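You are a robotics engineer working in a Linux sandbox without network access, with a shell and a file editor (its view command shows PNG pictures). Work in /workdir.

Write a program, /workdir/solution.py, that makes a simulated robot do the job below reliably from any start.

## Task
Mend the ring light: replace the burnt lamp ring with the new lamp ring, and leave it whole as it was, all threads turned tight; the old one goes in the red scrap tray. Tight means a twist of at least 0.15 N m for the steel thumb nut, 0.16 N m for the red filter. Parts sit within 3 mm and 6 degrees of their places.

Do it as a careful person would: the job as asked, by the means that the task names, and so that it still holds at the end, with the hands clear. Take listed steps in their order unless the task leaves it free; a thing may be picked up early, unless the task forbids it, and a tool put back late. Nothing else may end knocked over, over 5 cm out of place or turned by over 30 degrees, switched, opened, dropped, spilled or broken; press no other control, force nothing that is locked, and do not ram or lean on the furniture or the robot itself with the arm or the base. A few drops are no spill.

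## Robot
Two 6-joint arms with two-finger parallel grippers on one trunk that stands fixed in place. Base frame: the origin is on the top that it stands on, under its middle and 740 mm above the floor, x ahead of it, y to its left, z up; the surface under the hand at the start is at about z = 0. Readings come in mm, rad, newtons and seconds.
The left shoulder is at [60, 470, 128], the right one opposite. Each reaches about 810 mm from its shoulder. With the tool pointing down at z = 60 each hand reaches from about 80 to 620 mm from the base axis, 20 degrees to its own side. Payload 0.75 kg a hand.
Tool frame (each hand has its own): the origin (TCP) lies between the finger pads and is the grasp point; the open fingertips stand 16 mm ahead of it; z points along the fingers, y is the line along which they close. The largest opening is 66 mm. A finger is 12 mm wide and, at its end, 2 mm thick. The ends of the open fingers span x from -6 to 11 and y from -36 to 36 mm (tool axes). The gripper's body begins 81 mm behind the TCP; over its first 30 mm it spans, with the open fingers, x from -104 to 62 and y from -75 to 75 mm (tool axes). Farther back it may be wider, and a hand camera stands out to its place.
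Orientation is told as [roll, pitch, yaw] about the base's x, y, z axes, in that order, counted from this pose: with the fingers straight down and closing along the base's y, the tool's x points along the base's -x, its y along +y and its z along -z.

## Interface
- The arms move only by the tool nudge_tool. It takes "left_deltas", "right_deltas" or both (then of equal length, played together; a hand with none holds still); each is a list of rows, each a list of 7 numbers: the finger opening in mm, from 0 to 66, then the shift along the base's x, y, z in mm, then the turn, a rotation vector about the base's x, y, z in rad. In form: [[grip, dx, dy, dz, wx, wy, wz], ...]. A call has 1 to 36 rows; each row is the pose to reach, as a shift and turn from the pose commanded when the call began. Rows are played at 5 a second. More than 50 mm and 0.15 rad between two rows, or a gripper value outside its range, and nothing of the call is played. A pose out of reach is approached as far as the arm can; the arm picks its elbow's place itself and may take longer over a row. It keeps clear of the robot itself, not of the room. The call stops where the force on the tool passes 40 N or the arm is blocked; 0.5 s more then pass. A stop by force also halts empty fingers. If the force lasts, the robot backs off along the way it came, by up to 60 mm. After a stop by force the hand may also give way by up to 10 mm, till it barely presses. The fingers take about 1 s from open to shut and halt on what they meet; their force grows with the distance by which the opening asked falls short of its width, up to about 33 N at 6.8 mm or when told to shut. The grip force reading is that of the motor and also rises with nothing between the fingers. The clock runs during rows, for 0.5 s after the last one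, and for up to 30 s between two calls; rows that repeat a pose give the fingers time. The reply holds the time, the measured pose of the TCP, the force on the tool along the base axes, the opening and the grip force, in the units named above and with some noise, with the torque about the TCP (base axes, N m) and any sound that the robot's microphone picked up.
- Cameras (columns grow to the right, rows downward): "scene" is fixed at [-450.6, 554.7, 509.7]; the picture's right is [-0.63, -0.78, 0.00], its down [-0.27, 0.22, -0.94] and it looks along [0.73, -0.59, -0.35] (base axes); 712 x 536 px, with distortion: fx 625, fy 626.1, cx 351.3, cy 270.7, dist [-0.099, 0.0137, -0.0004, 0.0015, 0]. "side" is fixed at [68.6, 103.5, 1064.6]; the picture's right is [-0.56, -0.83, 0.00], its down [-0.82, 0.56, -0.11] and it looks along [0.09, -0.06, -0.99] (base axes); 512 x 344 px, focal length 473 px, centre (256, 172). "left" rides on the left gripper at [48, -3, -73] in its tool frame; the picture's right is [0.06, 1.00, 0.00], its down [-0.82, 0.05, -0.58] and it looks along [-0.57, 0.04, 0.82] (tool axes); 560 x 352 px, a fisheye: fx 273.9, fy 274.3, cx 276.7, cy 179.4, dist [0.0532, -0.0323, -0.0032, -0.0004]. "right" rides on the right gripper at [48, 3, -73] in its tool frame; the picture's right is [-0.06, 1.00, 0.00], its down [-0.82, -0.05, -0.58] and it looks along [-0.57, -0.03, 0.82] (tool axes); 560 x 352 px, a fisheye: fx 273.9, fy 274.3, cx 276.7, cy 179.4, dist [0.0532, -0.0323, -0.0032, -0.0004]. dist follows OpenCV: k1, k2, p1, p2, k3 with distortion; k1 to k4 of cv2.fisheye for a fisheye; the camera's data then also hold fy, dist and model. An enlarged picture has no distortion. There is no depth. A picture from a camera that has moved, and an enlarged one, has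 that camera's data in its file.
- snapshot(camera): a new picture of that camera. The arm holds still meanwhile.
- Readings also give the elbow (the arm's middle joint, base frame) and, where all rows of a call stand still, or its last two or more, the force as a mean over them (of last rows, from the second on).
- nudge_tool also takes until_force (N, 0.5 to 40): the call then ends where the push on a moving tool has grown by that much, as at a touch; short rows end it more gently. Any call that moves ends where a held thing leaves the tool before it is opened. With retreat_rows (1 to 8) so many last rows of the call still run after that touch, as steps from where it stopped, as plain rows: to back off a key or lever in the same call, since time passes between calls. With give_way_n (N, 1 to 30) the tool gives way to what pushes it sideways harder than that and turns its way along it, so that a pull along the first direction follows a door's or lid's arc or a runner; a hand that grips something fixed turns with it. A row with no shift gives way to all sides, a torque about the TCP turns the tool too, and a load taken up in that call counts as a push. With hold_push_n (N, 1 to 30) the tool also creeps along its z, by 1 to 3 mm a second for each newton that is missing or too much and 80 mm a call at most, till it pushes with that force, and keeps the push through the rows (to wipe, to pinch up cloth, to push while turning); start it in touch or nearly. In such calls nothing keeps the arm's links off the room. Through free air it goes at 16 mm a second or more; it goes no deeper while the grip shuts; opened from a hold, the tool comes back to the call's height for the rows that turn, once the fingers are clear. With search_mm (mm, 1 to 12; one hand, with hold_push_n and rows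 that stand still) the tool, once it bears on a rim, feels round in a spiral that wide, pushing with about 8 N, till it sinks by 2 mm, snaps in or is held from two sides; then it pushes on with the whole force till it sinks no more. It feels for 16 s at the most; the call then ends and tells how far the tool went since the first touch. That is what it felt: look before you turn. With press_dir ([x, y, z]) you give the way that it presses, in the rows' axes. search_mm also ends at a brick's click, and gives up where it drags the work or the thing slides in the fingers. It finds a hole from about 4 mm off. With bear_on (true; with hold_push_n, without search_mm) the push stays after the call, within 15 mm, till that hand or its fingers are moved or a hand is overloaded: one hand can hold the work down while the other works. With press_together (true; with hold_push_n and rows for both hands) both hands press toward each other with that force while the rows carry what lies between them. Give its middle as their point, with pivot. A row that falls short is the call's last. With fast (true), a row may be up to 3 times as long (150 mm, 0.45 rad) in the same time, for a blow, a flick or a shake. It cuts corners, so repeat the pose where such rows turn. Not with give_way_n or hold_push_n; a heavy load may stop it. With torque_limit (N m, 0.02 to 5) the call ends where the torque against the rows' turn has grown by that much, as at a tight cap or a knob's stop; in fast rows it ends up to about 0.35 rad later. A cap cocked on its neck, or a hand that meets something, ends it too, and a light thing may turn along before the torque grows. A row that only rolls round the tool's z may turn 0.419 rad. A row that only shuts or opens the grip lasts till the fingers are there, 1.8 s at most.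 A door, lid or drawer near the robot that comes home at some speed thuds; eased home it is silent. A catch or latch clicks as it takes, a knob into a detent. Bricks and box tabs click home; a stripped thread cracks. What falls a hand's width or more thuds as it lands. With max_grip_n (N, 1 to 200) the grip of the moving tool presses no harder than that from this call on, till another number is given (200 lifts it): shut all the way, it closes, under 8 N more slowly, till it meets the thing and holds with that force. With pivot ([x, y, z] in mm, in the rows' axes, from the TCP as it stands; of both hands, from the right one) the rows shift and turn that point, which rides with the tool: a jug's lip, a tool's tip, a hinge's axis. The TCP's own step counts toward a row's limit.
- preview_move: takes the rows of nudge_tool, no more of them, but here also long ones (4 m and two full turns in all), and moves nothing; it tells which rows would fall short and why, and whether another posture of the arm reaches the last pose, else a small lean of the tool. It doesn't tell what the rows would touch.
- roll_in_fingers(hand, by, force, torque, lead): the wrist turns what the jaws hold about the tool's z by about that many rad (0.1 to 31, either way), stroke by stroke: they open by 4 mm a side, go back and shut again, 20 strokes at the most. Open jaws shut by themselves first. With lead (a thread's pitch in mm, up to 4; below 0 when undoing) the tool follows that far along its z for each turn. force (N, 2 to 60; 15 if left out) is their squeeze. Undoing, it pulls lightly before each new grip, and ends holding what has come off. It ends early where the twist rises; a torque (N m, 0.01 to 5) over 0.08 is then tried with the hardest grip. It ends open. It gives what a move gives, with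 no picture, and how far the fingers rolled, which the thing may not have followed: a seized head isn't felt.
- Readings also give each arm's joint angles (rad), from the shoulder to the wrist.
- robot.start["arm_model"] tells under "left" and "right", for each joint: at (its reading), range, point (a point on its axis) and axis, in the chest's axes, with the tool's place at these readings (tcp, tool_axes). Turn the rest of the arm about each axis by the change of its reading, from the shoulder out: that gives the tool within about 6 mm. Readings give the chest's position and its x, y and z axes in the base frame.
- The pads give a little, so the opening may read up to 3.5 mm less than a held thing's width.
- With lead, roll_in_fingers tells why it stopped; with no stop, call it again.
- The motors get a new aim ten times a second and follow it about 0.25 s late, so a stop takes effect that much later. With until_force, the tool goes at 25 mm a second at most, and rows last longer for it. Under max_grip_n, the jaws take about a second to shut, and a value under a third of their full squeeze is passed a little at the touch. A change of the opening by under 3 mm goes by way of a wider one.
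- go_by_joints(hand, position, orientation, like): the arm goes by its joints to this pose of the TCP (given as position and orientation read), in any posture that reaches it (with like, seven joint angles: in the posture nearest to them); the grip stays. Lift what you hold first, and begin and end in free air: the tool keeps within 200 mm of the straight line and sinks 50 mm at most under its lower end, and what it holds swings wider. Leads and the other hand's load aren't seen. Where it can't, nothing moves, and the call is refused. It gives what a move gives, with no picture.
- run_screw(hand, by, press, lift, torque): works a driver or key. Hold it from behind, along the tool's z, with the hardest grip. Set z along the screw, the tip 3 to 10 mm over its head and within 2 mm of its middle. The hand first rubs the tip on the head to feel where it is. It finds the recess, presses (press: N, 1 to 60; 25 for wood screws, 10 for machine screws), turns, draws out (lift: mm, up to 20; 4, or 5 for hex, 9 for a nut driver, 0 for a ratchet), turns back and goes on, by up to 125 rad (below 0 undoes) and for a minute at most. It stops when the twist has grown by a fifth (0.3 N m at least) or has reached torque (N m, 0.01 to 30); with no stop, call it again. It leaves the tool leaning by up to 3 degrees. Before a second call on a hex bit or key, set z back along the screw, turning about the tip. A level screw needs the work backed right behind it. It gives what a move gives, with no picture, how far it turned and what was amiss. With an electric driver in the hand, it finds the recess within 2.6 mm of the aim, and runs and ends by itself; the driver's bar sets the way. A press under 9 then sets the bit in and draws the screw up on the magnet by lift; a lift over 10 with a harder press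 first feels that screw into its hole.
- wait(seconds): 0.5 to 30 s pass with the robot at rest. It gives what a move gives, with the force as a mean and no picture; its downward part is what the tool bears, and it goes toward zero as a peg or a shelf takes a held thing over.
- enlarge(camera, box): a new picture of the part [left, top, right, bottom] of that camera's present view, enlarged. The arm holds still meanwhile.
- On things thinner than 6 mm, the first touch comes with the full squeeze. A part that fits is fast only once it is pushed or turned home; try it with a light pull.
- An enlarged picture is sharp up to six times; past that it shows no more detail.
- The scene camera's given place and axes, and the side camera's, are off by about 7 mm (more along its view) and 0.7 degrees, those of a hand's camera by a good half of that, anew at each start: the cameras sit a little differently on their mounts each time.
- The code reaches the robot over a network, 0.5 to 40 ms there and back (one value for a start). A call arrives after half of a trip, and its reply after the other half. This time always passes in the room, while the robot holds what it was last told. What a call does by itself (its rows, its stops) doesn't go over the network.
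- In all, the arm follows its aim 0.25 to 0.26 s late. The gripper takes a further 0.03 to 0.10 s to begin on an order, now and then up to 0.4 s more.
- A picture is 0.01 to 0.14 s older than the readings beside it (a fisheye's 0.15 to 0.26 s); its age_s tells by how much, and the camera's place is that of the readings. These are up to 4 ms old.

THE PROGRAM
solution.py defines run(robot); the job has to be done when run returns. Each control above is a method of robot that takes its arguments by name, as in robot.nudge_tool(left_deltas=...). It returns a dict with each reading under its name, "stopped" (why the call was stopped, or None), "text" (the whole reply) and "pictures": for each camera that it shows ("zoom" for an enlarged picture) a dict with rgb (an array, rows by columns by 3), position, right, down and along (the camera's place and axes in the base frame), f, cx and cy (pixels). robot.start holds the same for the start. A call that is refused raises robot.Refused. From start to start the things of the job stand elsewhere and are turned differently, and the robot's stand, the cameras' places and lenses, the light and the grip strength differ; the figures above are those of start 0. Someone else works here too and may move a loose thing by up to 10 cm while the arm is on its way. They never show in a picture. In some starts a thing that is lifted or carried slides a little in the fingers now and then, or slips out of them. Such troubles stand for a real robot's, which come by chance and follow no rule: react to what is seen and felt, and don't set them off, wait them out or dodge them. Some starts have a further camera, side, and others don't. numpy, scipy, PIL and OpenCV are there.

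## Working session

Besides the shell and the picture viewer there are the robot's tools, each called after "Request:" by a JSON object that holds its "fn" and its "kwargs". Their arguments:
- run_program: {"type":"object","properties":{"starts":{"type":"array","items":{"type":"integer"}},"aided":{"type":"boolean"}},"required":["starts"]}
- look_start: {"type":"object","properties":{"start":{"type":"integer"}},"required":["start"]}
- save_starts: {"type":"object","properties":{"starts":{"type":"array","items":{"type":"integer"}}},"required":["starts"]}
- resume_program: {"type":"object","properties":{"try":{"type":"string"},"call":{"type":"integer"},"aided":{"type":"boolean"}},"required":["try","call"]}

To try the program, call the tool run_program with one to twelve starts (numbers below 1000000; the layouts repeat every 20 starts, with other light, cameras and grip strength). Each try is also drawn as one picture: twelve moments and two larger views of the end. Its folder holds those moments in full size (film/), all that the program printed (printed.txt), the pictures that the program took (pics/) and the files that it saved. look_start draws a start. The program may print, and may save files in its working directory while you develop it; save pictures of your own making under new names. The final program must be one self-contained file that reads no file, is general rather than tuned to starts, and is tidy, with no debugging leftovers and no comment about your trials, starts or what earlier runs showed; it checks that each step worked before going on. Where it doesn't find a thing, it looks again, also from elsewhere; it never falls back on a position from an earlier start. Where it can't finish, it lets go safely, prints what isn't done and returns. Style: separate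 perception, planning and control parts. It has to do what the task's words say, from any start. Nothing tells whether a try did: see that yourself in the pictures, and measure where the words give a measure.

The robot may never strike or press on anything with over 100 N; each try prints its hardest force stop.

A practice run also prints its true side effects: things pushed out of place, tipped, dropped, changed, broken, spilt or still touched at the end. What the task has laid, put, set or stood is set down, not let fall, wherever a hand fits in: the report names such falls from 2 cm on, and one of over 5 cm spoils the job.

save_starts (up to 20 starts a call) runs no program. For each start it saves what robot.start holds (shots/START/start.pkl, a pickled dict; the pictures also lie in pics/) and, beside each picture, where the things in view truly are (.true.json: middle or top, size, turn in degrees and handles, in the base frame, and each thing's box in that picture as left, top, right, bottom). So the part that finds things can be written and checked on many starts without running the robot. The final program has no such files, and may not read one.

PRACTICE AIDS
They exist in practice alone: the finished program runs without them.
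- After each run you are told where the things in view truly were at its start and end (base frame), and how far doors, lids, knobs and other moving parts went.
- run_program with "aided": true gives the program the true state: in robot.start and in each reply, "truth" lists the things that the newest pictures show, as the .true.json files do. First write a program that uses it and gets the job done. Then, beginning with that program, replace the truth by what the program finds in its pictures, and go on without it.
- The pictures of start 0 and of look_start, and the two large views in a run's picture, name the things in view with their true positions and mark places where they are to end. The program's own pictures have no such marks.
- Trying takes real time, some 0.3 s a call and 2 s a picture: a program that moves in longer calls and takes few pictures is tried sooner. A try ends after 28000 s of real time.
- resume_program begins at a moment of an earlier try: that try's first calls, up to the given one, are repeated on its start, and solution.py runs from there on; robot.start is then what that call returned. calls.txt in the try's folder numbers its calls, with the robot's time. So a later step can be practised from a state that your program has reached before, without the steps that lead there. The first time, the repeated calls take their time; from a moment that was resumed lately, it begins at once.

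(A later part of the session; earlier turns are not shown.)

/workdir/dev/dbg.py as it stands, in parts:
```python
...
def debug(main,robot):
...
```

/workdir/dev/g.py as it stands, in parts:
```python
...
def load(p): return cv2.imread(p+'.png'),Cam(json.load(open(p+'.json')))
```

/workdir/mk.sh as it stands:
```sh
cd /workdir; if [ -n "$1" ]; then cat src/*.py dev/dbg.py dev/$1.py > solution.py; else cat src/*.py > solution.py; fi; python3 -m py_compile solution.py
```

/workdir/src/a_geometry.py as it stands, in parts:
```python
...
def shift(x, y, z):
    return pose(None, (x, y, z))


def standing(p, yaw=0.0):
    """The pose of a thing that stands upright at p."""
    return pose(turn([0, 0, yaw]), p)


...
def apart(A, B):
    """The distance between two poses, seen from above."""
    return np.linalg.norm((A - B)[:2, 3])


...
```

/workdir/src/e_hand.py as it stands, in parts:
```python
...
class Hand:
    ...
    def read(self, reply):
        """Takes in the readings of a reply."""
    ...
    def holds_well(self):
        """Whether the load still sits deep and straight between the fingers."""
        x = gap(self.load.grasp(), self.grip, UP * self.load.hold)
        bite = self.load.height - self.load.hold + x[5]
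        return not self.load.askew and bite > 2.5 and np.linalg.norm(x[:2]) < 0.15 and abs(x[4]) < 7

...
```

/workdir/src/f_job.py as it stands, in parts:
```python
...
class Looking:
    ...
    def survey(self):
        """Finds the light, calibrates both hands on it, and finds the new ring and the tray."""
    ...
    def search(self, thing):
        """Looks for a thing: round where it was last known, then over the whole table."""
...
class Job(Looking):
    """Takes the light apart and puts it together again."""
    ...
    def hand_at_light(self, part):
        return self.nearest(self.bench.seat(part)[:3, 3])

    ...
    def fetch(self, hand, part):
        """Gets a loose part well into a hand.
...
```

Request:
{"fn": "run_program", "kwargs": {"starts": [181,183,184,185,186,187,188]}}

```text
start 181: the program ran to its end; ended at 1379 s after 871 calls; force stops 0; side effects: none; picture: runs/046_start181/film.png
truly, at the start (base frame, mm): lamp ring middle [226.0, -145.0, 7.0], turned -85.0 degrees; reflector ring middle [260.0, 30.0, 82.0], turned -90.0 degrees; diffuser ring middle [260.0, 30.0, 93.0], turned -90.0 degrees; polariser ring middle [260.0, 30.0, 103.0], turned -90.0 degrees; lamp clamp middle [260.0, 30.0, 113.0], turned -90.0 degrees; steel thumb nut middle [260.0, 73.0, 125.0], turned -90.0 degrees; steel thumb nut middle [260.0, -13.0, 125.0], turned -90.0 degrees; red filter middle [260.0, 30.0, 124.0], turned -90.0 degrees; burnt lamp ring middle [260.0, 30.0, 69.0], turned -90.0 degrees; red scrap tray top [230.0, -270.0, 4.0], turned -90.0 degrees; ring light leaflet middle [443.0, 60.0, 133.0], turned -97.0 degrees; scrap tray middle [230.0, -270.0, 14.0], turned -90.0 degrees
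truly, at the end (base frame, mm): lamp ring middle [261.0, 30.0, 69.0], turned 85.0 degrees; reflector ring middle [261.0, 30.0, 82.0], turned -90.0 degrees; diffuser ring middle [260.0, 30.0, 93.0], turned -88.0 degrees; polariser ring middle [260.0, 29.0, 103.0], turned -90.0 degrees; lamp clamp middle [260.0, 29.0, 113.0], turned -90.0 degrees; steel thumb nut middle [260.0, 73.0, 125.0], turned 146.0 degrees; steel thumb nut middle [260.0, -13.0, 125.0], turned 171.0 degrees; red filter middle [260.0, 30.0, 124.0], turned -171.0 degrees; burnt lamp ring middle [229.0, -270.0, 11.0], turned -41.0 degrees; red scrap tray top [230.0, -270.0, 4.0], turned -90.0 degrees; scrap tray middle [230.0, -270.0, 14.0], turned -90.0 degrees; notebook middle [550.0, 490.0, 7.0], turned -82.0 degrees; pen pot middle [600.0, -470.0, 49.0], turned -90.0 degrees; ring light leaflet middle [443.0, 60.0, 133.0], turned -97.0 degrees
Amiss: the left thumb nut does not go on.
The ring light is mended.

start 183: the program ran to its end; ended at 1312 s after 848 calls; force stops 0; side effects: none; picture: runs/046_start183/film.png
truly, at the start (base frame, mm): lamp ring middle [153.0, -113.0, 7.0], turned -78.0 degrees; reflector ring middle [310.0, 30.0, 82.0], turned -90.0 degrees; diffuser ring middle [310.0, 30.0, 93.0], turned -90.0 degrees; polariser ring middle [310.0, 30.0, 103.0], turned -90.0 degrees; lamp clamp middle [310.0, 30.0, 113.0], turned -90.0 degrees; steel thumb nut middle [310.0, 73.0, 125.0], turned -90.0 degrees; steel thumb nut middle [310.0, -13.0, 125.0], turned -90.0 degrees; red filter middle [310.0, 30.0, 124.0], turned -90.0 degrees; burnt lamp ring middle [310.0, 30.0, 69.0], turned -90.0 degrees; red scrap tray top [280.0, -270.0, 4.0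], turned -90.0 degrees; scrap tray middle [280.0, -270.0, 14.0], turned -90.0 degrees; ring light leaflet middle [573.0, -61.0, 133.0], turned -93.0 degrees
truly, at the end (base frame, mm): lamp ring middle [310.0, 29.0, 69.0], turned -79.0 degrees; reflector ring middle [310.0, 30.0, 82.0], turned -90.0 degrees; diffuser ring middle [311.0, 30.0, 93.0], turned -90.0 degrees; polariser ring middle [311.0, 30.0, 103.0], turned -89.0 degrees; lamp clamp middle [310.0, 30.0, 113.0], turned -90.0 degrees; steel thumb nut middle [310.0, 73.0, 125.0], turned 155.0 degrees; steel thumb nut middle [310.0, -13.0, 125.0], turned 155.0 degrees; red filter middle [310.0, 30.0, 124.0], turned -67.0 degrees; burnt lamp ring middle [281.0, -269.0, 11.0], turned -21.0 degrees; red scrap tray top [280.0, -270.0, 4.0], turned -90.0 degrees; scrap tray middle [280.0, -270.0, 14.0], turned -90.0 degrees; notebook middle [600.0, 490.0, 7.0], turned -82.0 degrees
The ring light is mended.

start 184: the program ran to its end; ended at 1198 s after 736 calls; force stops 0; side effects: none; picture: runs/046_start184/film.png
truly, at the start (base frame, mm): lamp ring middle [337.0, 149.0, 7.0], turned -112.0 degrees; reflector ring middle [260.0, 80.0, 82.0], turned -90.0 degrees; diffuser ring middle [260.0, 80.0, 93.0], turned -90.0 degrees; polariser ring middle [260.0, 80.0, 103.0], turned -90.0 degrees; lamp clamp middle [260.0, 80.0, 113.0], turned -90.0 degrees; steel thumb nut middle [260.0, 123.0, 125.0], turned -90.0 degrees; steel thumb nut middle [260.0, 37.0, 125.0], turned -90.0 degrees; red filter middle [260.0, 80.0, 124.0], turned -90.0 degrees; burnt lamp ring middle [260.0, 80.0, 69.0], turned -90.0 degrees; red scrap tray top [230.0, -220.0, 4.0], turned -90.0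 degrees; ring light leaflet middle [507.0, 2.0, 133.0], turned -94.0 degrees; scrap tray middle [230.0, -220.0, 14.0], turned -90.0 degrees
truly, at the end (base frame, mm): lamp ring middle [261.0, 80.0, 69.0], turned 99.0 degrees; reflector ring middle [261.0, 80.0, 82.0], turned -90.0 degrees; diffuser ring middle [261.0, 80.0, 93.0], turned -87.0 degrees; polariser ring middle [260.0, 79.0, 103.0], turned -83.0 degrees; lamp clamp middle [260.0, 79.0, 113.0], turned -90.0 degrees; steel thumb nut middle [260.0, 123.0, 125.0], turned 142.0 degrees; steel thumb nut middle [260.0, 37.0, 125.0], turned 169.0 degrees; red filter middle [260.0, 80.0, 124.0], turned -62.0 degrees; burnt lamp ring middle [231.0, -219.0, 11.0], turned -30.0 degrees; red scrap tray top [230.0, -220.0, 4.0], turned -90.0 degrees; scrap tray middle [230.0, -220.0, 14.0], turned -90.0 degrees; notebook middle [550.0, 540.0, 7.0], turned -82.0 degrees; pen pot middle [600.0, -420.0, 49.0], turned -90.0 degrees
The ring light is mended.

start 185: the program ran to its end; ended at 1234 s after 777 calls; force stops 0; side effects: none; picture: runs/046_start185/film.png
truly, at the start (base frame, mm): lamp ring middle [292.0, -44.0, 7.0], turned 163.0 degrees; reflector ring middle [260.0, 80.0, 82.0], turned -90.0 degrees; diffuser ring middle [260.0, 80.0, 93.0], turned -90.0 degrees; polariser ring middle [260.0, 80.0, 103.0], turned -90.0 degrees; lamp clamp middle [260.0, 80.0, 113.0], turned -90.0 degrees; steel thumb nut middle [260.0, 123.0, 125.0], turned -90.0 degrees; steel thumb nut middle [260.0, 37.0, 125.0], turned -90.0 degrees; red filter middle [260.0, 80.0, 124.0], turned -90.0 degrees; burnt lamp ring middle [260.0, 80.0, 69.0], turned -90.0 degrees; red scrap tray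 top [230.0, -220.0, 4.0], turned -90.0 degrees; ring light leaflet middle [507.0, 197.0, 133.0], turned -78.0 degrees; scrap tray middle [230.0, -220.0, 14.0], turned -90.0 degrees
truly, at the end (base frame, mm): lamp ring middle [259.0, 80.0, 69.0], turned -177.0 degrees; reflector ring middle [259.0, 80.0, 82.0], turned -121.0 degrees; diffuser ring middle [260.0, 79.0, 93.0], turned -10.0 degrees; polariser ring middle [260.0, 79.0, 103.0], turned -89.0 degrees; lamp clamp middle [260.0, 79.0, 113.0], turned -90.0 degrees; steel thumb nut middle [260.0, 123.0, 125.0], turned 168.0 degrees; steel thumb nut middle [260.0, 37.0, 125.0], turned 164.0 degrees; red filter middle [260.0, 80.0, 124.0], turned -48.0 degrees; burnt lamp ring middle [231.0, -217.0, 11.0], turned -150.0 degrees; red scrap tray top [230.0, -220.0, 4.0], turned -90.0 degrees; scrap tray middle [230.0, -220.0, 14.0], turned -90.0 degrees; ring light leaflet middle [507.0, 197.0, 133.0], turned -78.0 degrees; notebook middle [550.0, 540.0, 7.0], turned -82.0 degrees; pen pot middle [600.0, -420.0, 49.0], turned -90.0 degrees
The ring light is mended.

start 186: the program ran to its end; ended at 1244 s after 789 calls; force stops 0; side effects: none; picture: runs/046_start186/film.png
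truly, at the start (base frame, mm): lamp ring middle [177.0, 14.0, 7.0], turned -29.0 degrees; reflector ring middle [260.0, 80.0, 82.0], turned -90.0 degrees; diffuser ring middle [260.0, 80.0, 93.0], turned -90.0 degrees; polariser ring middle [260.0, 80.0, 103.0], turned -90.0 degrees; lamp clamp middle [260.0, 80.0, 113.0], turned -90.0 degrees; steel thumb nut middle [260.0, 123.0, 125.0], turned -90.0 degrees; steel thumb nut middle [260.0, 37.0, 125.0], turned -90.0 degrees; red filter middle [260.0, 80.0, 124.0], turned -90.0 degrees; burnt lamp ring middle [260.0, 80.0, 69.0], turned -90.0 degrees; red scrap tray top [230.0, -220.0, 4.0], turned -90.0 degrees; ring light leaflet middle [477.0, 67.0, 133.0], turned -85.0 degrees; scrap tray middle [230.0, -220.0, 14.0], turned -90.0 degrees
truly, at the end (base frame, mm): lamp ring middle [261.0, 80.0, 69.0], turned 52.0 degrees; reflector ring middle [260.0, 80.0, 82.0], turned -71.0 degrees; diffuser ring middle [261.0, 80.0, 93.0], turned -91.0 degrees; polariser ring middle [260.0, 79.0, 103.0], turned -1.0 degrees; lamp clamp middle [261.0, 79.0, 113.0], turned -90.0 degrees; steel thumb nut middle [260.0, 123.0, 125.0], turned -180.0 degrees; steel thumb nut middle [260.0, 37.0, 125.0], turned 170.0 degrees; red filter middle [260.0, 80.0, 124.0], turned -53.0 degrees; burnt lamp ring middle [229.0, -217.0, 11.0], turned 32.0 degrees; red scrap tray top [230.0, -220.0, 4.0], turned -90.0 degrees; scrap tray middle [230.0, -220.0, 14.0], turned -90.0 degrees; notebook middle [550.0, 540.0, 7.0], turned -82.0 degrees; pen pot middle [600.0, -420.0, 49.0], turned -90.0 degrees; ring light leaflet middle [477.0, 67.0, 133.0], turned -85.0 degrees
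The ring light is mended.

start 187: the program ran to its end; ended at 1313 s after 808 calls; force stops 0; side effects: none; picture: runs/046_start187/film.png
truly, at the start (base frame, mm): lamp ring middle [323.0, -118.0, 7.0], turned -15.0 degrees; reflector ring middle [360.0, 30.0, 82.0], turned -90.0 degrees; diffuser ring middle [360.0, 30.0, 93.0], turned -90.0 degrees; polariser ring middle [360.0, 30.0, 103.0], turned -90.0 degrees; lamp clamp middle [360.0, 30.0, 113.0], turned -90.0 degrees; steel thumb nut middle [360.0, 73.0, 125.0], turned -90.0 degrees; steel thumb nut middle [360.0, -13.0, 125.0], turned -90.0 degrees; red filter middle [360.0, 30.0, 124.0], turned -90.0 degrees; burnt lamp ring middle [360.0, 30.0, 69.0], turned -90.0 degrees; red scrap tray top [259.0, 2.0, 4.0], turned -87.0 degrees; scrap tray middle [259.0, 2.0, 14.0], turned -87.0 degrees; ring light leaflet middle [545.0, -26.0, 133.0], turned -103.0 degrees
truly, at the end (base frame, mm): lamp ring middle [361.0, 30.0, 69.0], turned -176.0 degrees; reflector ring middle [360.0, 29.0, 82.0], turned -90.0 degrees; diffuser ring middle [361.0, 30.0, 93.0], turned -169.0 degrees; polariser ring middle [360.0, 29.0, 103.0], turned -90.0 degrees; lamp clamp middle [360.0, 31.0, 113.0], turned -90.0 degrees; steel thumb nut middle [360.0, 73.0, 125.0], turned 131.0 degrees; steel thumb nut middle [360.0, -13.0, 125.0], turned 169.0 degrees; red filter middle [360.0, 30.0, 124.0], turned -68.0 degrees; burnt lamp ring middle [262.0, 2.0, 11.0], turned -150.0 degrees; red scrap tray top [259.0, 2.0, 4.0], turned -87.0 degrees; notebook middle [650.0, 490.0, 7.0], turned -82.0 degrees
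The ring light is mended.

start 188: the program ran to its end; ended at 1450 s after 946 calls; force stops 0; side effects: none; picture: runs/046_start188/film.png
truly, at the start (base frame, mm): lamp ring middle [279.0, -201.0, 7.0], turned -133.0 degrees; reflector ring middle [360.0, -20.0, 82.0], turned -90.0 degrees; diffuser ring middle [360.0, -20.0, 93.0], turned -90.0 degrees; polariser ring middle [360.0, -20.0, 103.0], turned -90.0 degrees; lamp clamp middle [360.0, -20.0, 113.0], turned -90.0 degrees; steel thumb nut middle [360.0, 23.0, 125.0], turned -90.0 degrees; steel thumb nut middle [360.0, -63.0, 125.0], turned -90.0 degrees; red filter middle [360.0, -20.0, 124.0], turned -90.0 degrees; burnt lamp ring middle [360.0, -20.0, 69.0], turned -90.0 degrees; red scrap tray top [330.0, -320.0, 4.0], turned -90.0 degrees; scrap tray middle [330.0, -320.0, 14.0], turned -90.0 degrees; ring light leaflet middle [619.0, 15.0, 133.0], turned -94.0 degrees
truly, at the end (base frame, mm): lamp ring middle [359.0, -20.0, 69.0], turned -124.0 degrees; reflector ring middle [360.0, -19.0, 82.0], turned -92.0 degrees; diffuser ring middle [361.0, -20.0, 93.0], turned -89.0 degrees; polariser ring middle [360.0, -19.0, 103.0], turned -121.0 degrees; lamp clamp middle [360.0, -19.0, 113.0], turned -90.0 degrees; steel thumb nut middle [360.0, 23.0, 125.0], turned 162.0 degrees; steel thumb nut middle [360.0, -63.0, 125.0], turned 165.0 degrees; red filter middle [360.0, -20.0, 124.0], turned -67.0 degrees; burnt lamp ring middle [332.0, -319.0, 11.0], turned -29.0 degrees; red scrap tray top [330.0, -320.0, 4.0], turned -90.0 degrees; scrap tray middle [330.0, -320.0, 14.0], turned -90.0 degrees
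The ring light is mended.
```

```bash
cd /workdir; md5sum solution.py dev/solution_046.py; ls runs | grep -E "start(189|19[0-9])"
```

```text
ebef662fdf0fff1a30004b26fe502777  solution.py
ebef662fdf0fff1a30004b26fe502777  dev/solution_046.py
045_start196
```

View /workdir/runs/046_start181/film.png

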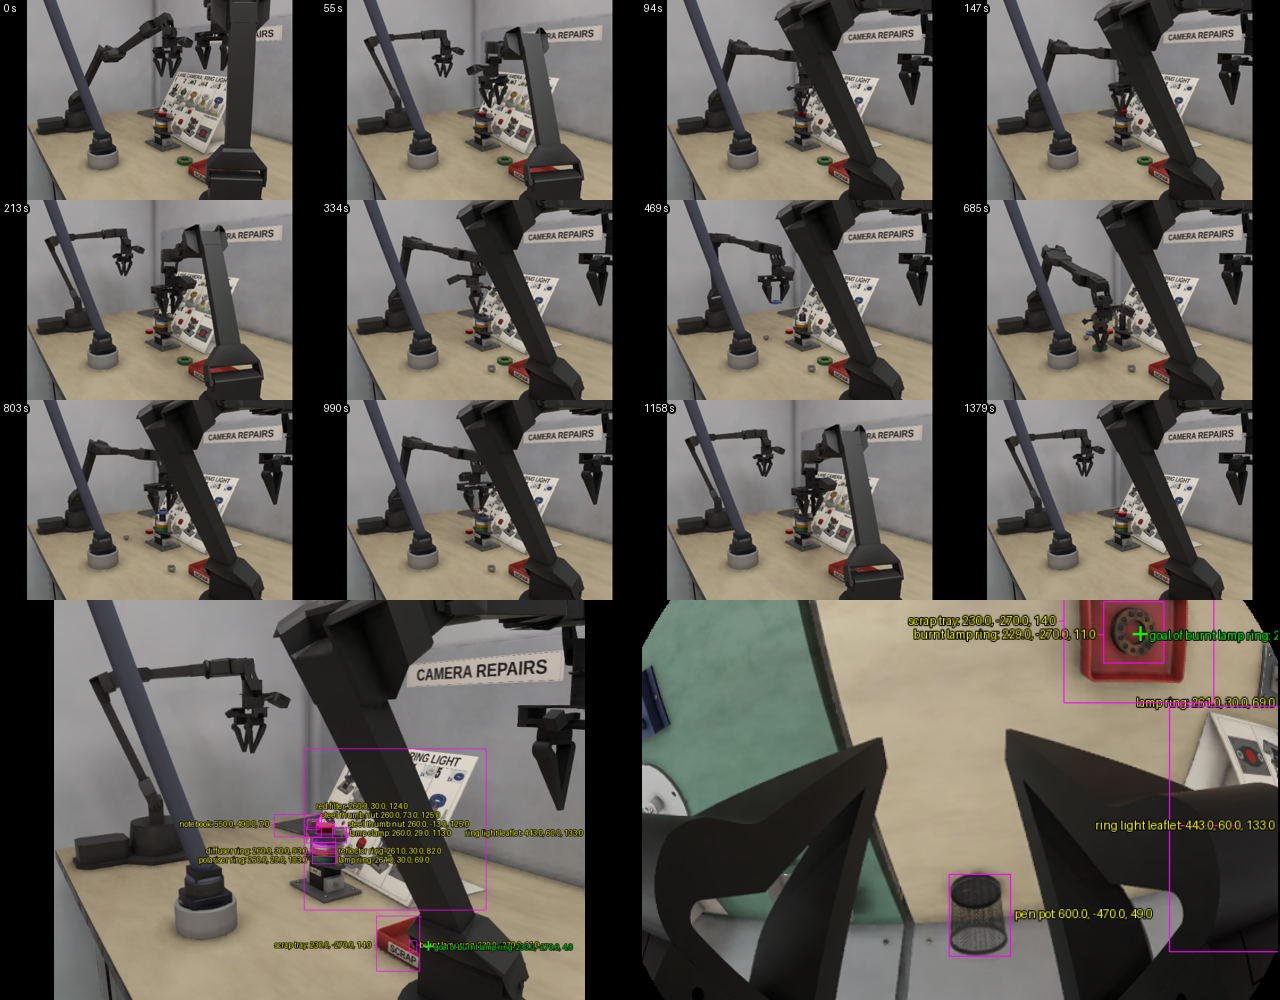

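```bash
cd /workdir; ls shots/1/start.pkl; cat > dev/e15.py <<'E'
def main(robot):
    now=robot.start; robot.start=pickle.load(open('/workdir/shots/1/start.pkl','rb'))
    j=Job(robot); b=j.bench; nut=b.parts[-2]
    for h in j.hands: h.motors=None; h.read(now); h.aim=h.reading
    b.mounted=b.parts[:-2]; b.light=standing((260,30,0),0); j.seek_light=lambda:None
    j.survey()
    real=b.new_ring.place; b.new_ring.place=shift(0,36,0)@real
    nut.lost_at=np.array([250.,-90,170]); j.search(nut)
    print(nut.name,'found at',nut.place[:2,3],'tilt',nut.tilt,'from stale ring',apart(nut.place,shift(0,36,0)@real),'ring now off by',apart(b.new_ring.place,real))
    h=j.hand_at_light(nut); j.fetch(h,nut); print('fetched',h.holds_well(),h.width)
def run(robot): debug(main,robot)
E
sh mk.sh e15 && echo built
```

```text
shots/1/start.pkl
built
```

Request:
{"fn": "resume_program", "kwargs": {"try": "045_start181", "call": 160, "aided": true}}

```text
start 181: the program ran to its end; ended at 520 s after 140 calls; force stops 0; side effects: rl nut1 is still touched; picture: runs/047_start181/film.png
truly, at the start (base frame, mm): lamp ring middle [226.0, -145.0, 7.0], turned -85.0 degrees; reflector ring middle [260.0, 30.0, 82.0], turned -90.0 degrees; diffuser ring middle [260.0, 30.0, 93.0], turned -90.0 degrees; polariser ring middle [260.0, 30.0, 103.0], turned -90.0 degrees; lamp clamp middle [260.0, 30.0, 113.0], turned -90.0 degrees; steel thumb nut middle [260.0, 73.0, 125.0], turned -90.0 degrees; steel thumb nut middle [260.0, -13.0, 125.0], turned -90.0 degrees; red filter middle [260.0, 30.0, 124.0], turned -90.0 degrees; burnt lamp ring middle [260.0, 30.0, 69.0], turned -90.0 degrees; red scrap tray top [230.0, -270.0, 4.0], turned -90.0 degrees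; ring light leaflet middle [443.0, 60.0, 133.0], turned -97.0 degrees; scrap tray middle [230.0, -270.0, 14.0], turned -90.0 degrees
truly, at the end (base frame, mm): lamp ring middle [224.0, -174.0, 7.0], turned -80.0 degrees; reflector ring middle [260.0, 30.0, 82.0], turned -90.0 degrees; diffuser ring middle [260.0, 30.0, 93.0], turned -90.0 degrees; polariser ring middle [260.0, 30.0, 103.0], turned -90.0 degrees; lamp clamp middle [260.0, 30.0, 113.0], turned -90.0 degrees; steel thumb nut middle [260.0, 73.0, 125.0], turned -90.0 degrees; steel thumb nut middle [125.0, -186.0, 43.0], turned -153.0 degrees; red filter middle [300.0, 184.0, 7.0], turned 74.0 degrees; burnt lamp ring middle [260.0, 30.0, 69.0], turned -90.0 degrees; red scrap tray top [230.0, -270.0, 4.0], turned -90.0 degrees; scrap tray middle [230.0, -270.0, 14.0], turned -90.0 degrees; notebook middle [550.0, 490.0, 7.0], turned -82.0 degrees; ring light leaflet middle [443.0, 60.0, 133.0], turned -97.0 degrees
right thumb nut found at [ 232.4 -119.9] tilt 3.141592653589793 from stale ring 17.743139709587787 ring now off by 2.623909186402891
fetched True 22.4
```

```bash
cd /workdir; sh mk.sh; md5sum solution.py dev/solution_046.py
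```

```text
ebef662fdf0fff1a30004b26fe502777  solution.py
ebef662fdf0fff1a30004b26fe502777  dev/solution_046.py
```

Request:
{"fn": "run_program", "kwargs": {"starts": [189,190,191,192,193,194,195]}}

```text
start 189: the program ran to its end; ended at 1225 s after 784 calls; force stops 0; side effects: none; picture: runs/048_start189/film.png
truly, at the start (base frame, mm): lamp ring middle [214.0, 16.0, 7.0], turned -73.0 degrees; reflector ring middle [360.0, 80.0, 82.0], turned -90.0 degrees; diffuser ring middle [360.0, 80.0, 93.0], turned -90.0 degrees; polariser ring middle [360.0, 80.0, 103.0], turned -90.0 degrees; lamp clamp middle [360.0, 80.0, 113.0], turned -90.0 degrees; steel thumb nut middle [360.0, 123.0, 125.0], turned -90.0 degrees; steel thumb nut middle [360.0, 37.0, 125.0], turned -90.0 degrees; red filter middle [360.0, 80.0, 124.0], turned -90.0 degrees; burnt lamp ring middle [360.0, 80.0, 69.0], turned -90.0 degrees; red scrap tray top [403.0, -71.0, 4.0], turned 27.0 degrees; scrap tray middle [403.0, -71.0, 14.0], turned 27.0 degrees; ring light leaflet middle [653.0, 151.0, 133.0], turned -86.0 degrees
truly, at the end (base frame, mm): lamp ring middle [361.0, 80.0, 69.0], turned -73.0 degrees; reflector ring middle [360.0, 80.0, 82.0], turned -89.0 degrees; diffuser ring middle [360.0, 79.0, 93.0], turned -69.0 degrees; polariser ring middle [361.0, 80.0, 103.0], turned -90.0 degrees; lamp clamp middle [361.0, 80.0, 113.0], turned -90.0 degrees; steel thumb nut middle [360.0, 123.0, 125.0], turned 146.0 degrees; steel thumb nut middle [360.0, 37.0, 125.0], turned 161.0 degrees; red filter middle [360.0, 80.0, 124.0], turned -78.0 degrees; burnt lamp ring middle [406.0, -68.0, 11.0], turned 110.0 degrees; red scrap tray top [403.0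, -71.0, 4.0], turned 27.0 degrees
The ring light is mended.

start 190: the program ran to its end; ended at 1213 s after 758 calls; force stops 0; side effects: none; picture: runs/048_start190/film.png
truly, at the start (base frame, mm): lamp ring middle [81.0, -75.0, 7.0], turned -164.0 degrees; reflector ring middle [210.0, 80.0, 82.0], turned -90.0 degrees; diffuser ring middle [210.0, 80.0, 93.0], turned -90.0 degrees; polariser ring middle [210.0, 80.0, 103.0], turned -90.0 degrees; lamp clamp middle [210.0, 80.0, 113.0], turned -90.0 degrees; steel thumb nut middle [210.0, 123.0, 125.0], turned -90.0 degrees; steel thumb nut middle [210.0, 37.0, 125.0], turned -90.0 degrees; red filter middle [210.0, 80.0, 124.0], turned -90.0 degrees; burnt lamp ring middle [210.0, 80.0, 69.0], turned -90.0 degrees; red scrap tray top [246.0, -56.0, 4.0], turned -66.0 degrees; ring light leaflet middle [483.0, 190.0, 133.0], turned -84.0 degrees; scrap tray middle [246.0, -56.0, 14.0], turned -66.0 degrees
truly, at the end (base frame, mm): lamp ring middle [210.0, 79.0, 69.0], turned 146.0 degrees; reflector ring middle [210.0, 79.0, 82.0], turned -90.0 degrees; diffuser ring middle [210.0, 79.0, 93.0], turned -82.0 degrees; polariser ring middle [210.0, 79.0, 103.0], turned -89.0 degrees; lamp clamp middle [210.0, 79.0, 113.0], turned -90.0 degrees; steel thumb nut middle [210.0, 123.0, 125.0], turned 34.0 degrees; steel thumb nut middle [210.0, 37.0, 125.0], turned 159.0 degrees; red filter middle [210.0, 80.0, 124.0], turned -55.0 degrees; burnt lamp ring middle [248.0, -55.0, 11.0], turned -123.0 degrees; red scrap tray top [246.0, -56.0, 4.0], turned -66.0 degrees; pen pot middle [550.0, -420.0, 49.0], turned -90.0 degrees; notebook middle [500.0, 540.0, 7.0], turned -82.0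 degrees; ring light leaflet middle [483.0, 190.0, 133.0], turned -84.0 degrees; steel parts dish middle [520.0, -690.0, 21.0], turned -90.0 degrees; scrap tray middle [246.0, -56.0, 14.0], turned -66.0 degrees
The ring light is mended.

start 191: the program ran to its end; ended at 1293 s after 818 calls; force stops 0; side effects: none; picture: runs/048_start191/film.png
truly, at the start (base frame, mm): lamp ring middle [200.0, -213.0, 7.0], turned -46.0 degrees; reflector ring middle [360.0, 80.0, 82.0], turned -90.0 degrees; diffuser ring middle [360.0, 80.0, 93.0], turned -90.0 degrees; polariser ring middle [360.0, 80.0, 103.0], turned -90.0 degrees; lamp clamp middle [360.0, 80.0, 113.0], turned -90.0 degrees; steel thumb nut middle [360.0, 123.0, 125.0], turned -90.0 degrees; steel thumb nut middle [360.0, 37.0, 125.0], turned -90.0 degrees; red filter middle [360.0, 80.0, 124.0], turned -90.0 degrees; burnt lamp ring middle [360.0, 80.0, 69.0], turned -90.0 degrees; red scrap tray top [247.0, 74.0, 4.0], turned 7.0 degrees; scrap tray middle [247.0, 74.0, 14.0], turned 7.0 degrees; ring light leaflet middle [607.0, 148.0, 133.0], turned -89.0 degrees
truly, at the end (base frame, mm): lamp ring middle [360.0, 80.0, 69.0], turned -46.0 degrees; reflector ring middle [360.0, 81.0, 82.0], turned -109.0 degrees; diffuser ring middle [360.0, 79.0, 93.0], turned -89.0 degrees; polariser ring middle [361.0, 80.0, 103.0], turned -86.0 degrees; lamp clamp middle [360.0, 80.0, 113.0], turned -90.0 degrees; steel thumb nut middle [360.0, 123.0, 125.0], turned -173.0 degrees; steel thumb nut middle [360.0, 37.0, 125.0], turned 165.0 degrees; red filter middle [360.0, 80.0, 124.0], turned -66.0 degrees; burnt lamp ring middle [250.0, 77.0, 11.0], turned -90.0 degrees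; red scrap tray top [247.0, 74.0, 4.0], turned 7.0 degrees; scrap tray middle [247.0, 74.0, 14.0], turned 7.0 degrees
The ring light is mended.

start 192: the program ran to its end; ended at 1275 s after 821 calls; force stops 0; side effects: none; picture: runs/048_start192/film.png
truly, at the start (base frame, mm): lamp ring middle [297.0, -68.0, 7.0], turned 87.0 degrees; reflector ring middle [260.0, 80.0, 82.0], turned -90.0 degrees; diffuser ring middle [260.0, 80.0, 93.0], turned -90.0 degrees; polariser ring middle [260.0, 80.0, 103.0], turned -90.0 degrees; lamp clamp middle [260.0, 80.0, 113.0], turned -90.0 degrees; steel thumb nut middle [260.0, 123.0, 125.0], turned -90.0 degrees; steel thumb nut middle [260.0, 37.0, 125.0], turned -90.0 degrees; red filter middle [260.0, 80.0, 124.0], turned -90.0 degrees; burnt lamp ring middle [260.0, 80.0, 69.0], turned -90.0 degrees; red scrap tray top [230.0, -220.0, 4.0], turned -90.0 degrees; scrap tray middle [230.0, -220.0, 14.0], turned -90.0 degrees; ring light leaflet middle [529.0, 113.0, 133.0], turned -87.0 degrees
truly, at the end (base frame, mm): lamp ring middle [260.0, 79.0, 69.0], turned -58.0 degrees; reflector ring middle [260.0, 80.0, 82.0], turned -89.0 degrees; diffuser ring middle [260.0, 79.0, 93.0], turned -87.0 degrees; polariser ring middle [260.0, 79.0, 103.0], turned -78.0 degrees; lamp clamp middle [261.0, 80.0, 113.0], turned -90.0 degrees; steel thumb nut middle [260.0, 123.0, 125.0], turned 159.0 degrees; steel thumb nut middle [260.0, 37.0, 125.0], turned 167.0 degrees; red filter middle [260.0, 80.0, 124.0], turned -55.0 degrees; burnt lamp ring middle [229.0, -218.0, 11.0], turned -1.0 degrees; red scrap tray top [230.0, -220.0, 4.0], turned -90.0 degrees; scrap tray middle [230.0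, -220.0, 14.0], turned -90.0 degrees; pen pot middle [600.0, -420.0, 49.0], turned -90.0 degrees; notebook middle [550.0, 540.0, 7.0], turned -82.0 degrees
Amiss: stopped in row 5 (left hand): the held thing left the tool; the commanded pose is now the measured one.
The ring light is mended.

start 193: the program ran to its end; ended at 1291 s after 830 calls; force stops 0; side effects: none; picture: runs/048_start193/film.png
truly, at the start (base frame, mm): lamp ring middle [360.0, -178.0, 7.0], turned -91.0 degrees; reflector ring middle [260.0, -20.0, 82.0], turned -90.0 degrees; diffuser ring middle [260.0, -20.0, 93.0], turned -90.0 degrees; polariser ring middle [260.0, -20.0, 103.0], turned -90.0 degrees; lamp clamp middle [260.0, -20.0, 113.0], turned -90.0 degrees; steel thumb nut middle [260.0, 23.0, 125.0], turned -90.0 degrees; steel thumb nut middle [260.0, -63.0, 125.0], turned -90.0 degrees; red filter middle [260.0, -20.0, 124.0], turned -90.0 degrees; burnt lamp ring middle [260.0, -20.0, 69.0], turned -90.0 degrees; red scrap tray top [216.0, -227.0, 4.0], turned -99.0 degrees; scrap tray middle [216.0, -227.0, 14.0], turned -99.0 degrees; notebook middle [550.0, 440.0, 7.0], turned -82.0 degrees; ring light leaflet middle [533.0, -23.0, 133.0], turned -96.0 degrees
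truly, at the end (base frame, mm): lamp ring middle [260.0, -19.0, 69.0], turned -92.0 degrees; reflector ring middle [260.0, -20.0, 82.0], turned -91.0 degrees; diffuser ring middle [261.0, -20.0, 93.0], turned -90.0 degrees; polariser ring middle [260.0, -19.0, 103.0], turned -92.0 degrees; lamp clamp middle [261.0, -20.0, 113.0], turned -90.0 degrees; steel thumb nut middle [260.0, 23.0, 125.0], turned 164.0 degrees; steel thumb nut middle [260.0, -63.0, 125.0], turned 178.0 degrees; red filter middle [260.0, -20.0, 124.0], turned -36.0 degrees; burnt lamp ring middle [218.0, -225.0, 11.0], turned -39.0 degrees; red scrap tray top [216.0, -227.0, 4.0], turned -99.0 degrees; scrap tray middle [216.0, -227.0, 14.0], turned -99.0 degrees; notebook middle [550.0, 440.0, 7.0], turned -82.0 degrees; pen pot middle [600.0, -520.0, 49.0], turned -90.0 degrees
Amiss: the reflector ring is not in the fingers.
The ring light is mended.

start 194: the program ran to its end; ended at 1248 s after 795 calls; force stops 0; side effects: none; picture: runs/048_start194/film.png
truly, at the start (base frame, mm): lamp ring middle [89.0, -94.0, 7.0], turned 161.0 degrees; reflector ring middle [310.0, 80.0, 82.0], turned -90.0 degrees; diffuser ring middle [310.0, 80.0, 93.0], turned -90.0 degrees; polariser ring middle [310.0, 80.0, 103.0], turned -90.0 degrees; lamp clamp middle [310.0, 80.0, 113.0], turned -90.0 degrees; steel thumb nut middle [310.0, 123.0, 125.0], turned -90.0 degrees; steel thumb nut middle [310.0, 37.0, 125.0], turned -90.0 degrees; red filter middle [310.0, 80.0, 124.0], turned -90.0 degrees; burnt lamp ring middle [310.0, 80.0, 69.0], turned -90.0 degrees; red scrap tray top [362.0, -64.0, 4.0], turned 21.0 degrees; scrap tray middle [362.0, -64.0, 14.0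], turned 21.0 degrees; ring light leaflet middle [583.0, -11.0, 133.0], turned -85.0 degrees
truly, at the end (base frame, mm): lamp ring middle [310.0, 79.0, 69.0], turned 131.0 degrees; reflector ring middle [310.0, 79.0, 82.0], turned -89.0 degrees; diffuser ring middle [311.0, 80.0, 93.0], turned -91.0 degrees; polariser ring middle [310.0, 80.0, 103.0], turned -91.0 degrees; lamp clamp middle [310.0, 79.0, 113.0], turned -90.0 degrees; steel thumb nut middle [310.0, 123.0, 125.0], turned -172.0 degrees; steel thumb nut middle [310.0, 37.0, 125.0], turned 175.0 degrees; red filter middle [310.0, 80.0, 124.0], turned -74.0 degrees; burnt lamp ring middle [360.0, -62.0, 11.0], turned -100.0 degrees; red scrap tray top [362.0, -64.0, 4.0], turned 21.0 degrees; pen pot middle [650.0, -420.0, 49.0], turned -90.0 degrees; notebook middle [600.0, 540.0, 7.0], turned -82.0 degrees
The ring light is mended.

start 195: the program ran to its end; ended at 1305 s after 787 calls; force stops 0; side effects: none; picture: runs/048_start195/film.png
truly, at the start (base frame, mm): lamp ring middle [74.0, 140.0, 7.0], turned -66.0 degrees; reflector ring middle [210.0, 30.0, 82.0], turned -90.0 degrees; diffuser ring middle [210.0, 30.0, 93.0], turned -90.0 degrees; polariser ring middle [210.0, 30.0, 103.0], turned -90.0 degrees; lamp clamp middle [210.0, 30.0, 113.0], turned -90.0 degrees; steel thumb nut middle [210.0, 73.0, 125.0], turned -90.0 degrees; steel thumb nut middle [210.0, -13.0, 125.0], turned -90.0 degrees; red filter middle [210.0, 30.0, 124.0], turned -90.0 degrees; burnt lamp ring middle [210.0, 30.0, 69.0], turned -90.0 degrees; red scrap tray top [180.0, -270.0, 4.0], turned -90.0 degrees; ring light leaflet middle [400.0, -35.0, 133.0], turned -87.0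 degrees; scrap tray middle [180.0, -270.0, 14.0], turned -90.0 degrees
truly, at the end (base frame, mm): lamp ring middle [211.0, 30.0, 69.0], turned -96.0 degrees; reflector ring middle [210.0, 29.0, 82.0], turned -89.0 degrees; diffuser ring middle [211.0, 30.0, 93.0], turned -81.0 degrees; polariser ring middle [210.0, 29.0, 103.0], turned -89.0 degrees; lamp clamp middle [209.0, 30.0, 113.0], turned -90.0 degrees; steel thumb nut middle [210.0, 73.0, 125.0], turned 164.0 degrees; steel thumb nut middle [210.0, -13.0, 125.0], turned 162.0 degrees; red filter middle [210.0, 30.0, 124.0], turned -51.0 degrees; burnt lamp ring middle [181.0, -270.0, 11.0], turned 150.0 degrees; red scrap tray top [180.0, -270.0, 4.0], turned -90.0 degrees; scrap tray middle [180.0, -270.0, 14.0], turned -90.0 degrees; pen pot middle [550.0, -470.0, 49.0], turned -90.0 degrees; notebook middle [500.0, 490.0, 7.0], turned -82.0 degrees; ring light leaflet middle [400.0, -35.0, 133.0], turned -87.0 degrees
The ring light is mended.
```

```bash
cd /workdir; md5sum solution.py dev/solution_046.py runs/048_start195/solution.py; grep -nE "open\(|pickle|truth|imwrite|TODO" solution.py; grep -n "^import\|^from\|print(" solution.py
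```

```text
ebef662fdf0fff1a30004b26fe502777  solution.py
ebef662fdf0fff1a30004b26fe502777  dev/solution_046.py
ebef662fdf0fff1a30004b26fe502777  runs/048_start195/solution.py
6:import math
7:from contextlib import suppress
8:from dataclasses import dataclass, replace
9:from functools import lru_cache
11:import cv2
12:import numpy as np
13:from scipy import ndimage
14:from scipy.optimize import least_squares
15:from scipy.spatial import ConvexHull
16:from scipy.spatial.transform import Rotation
2132:                print(f"Amiss: {trouble}.")
2163:    print(f"Not done: {'; '.join(left)}." if left else "The ring light is mended.")
```

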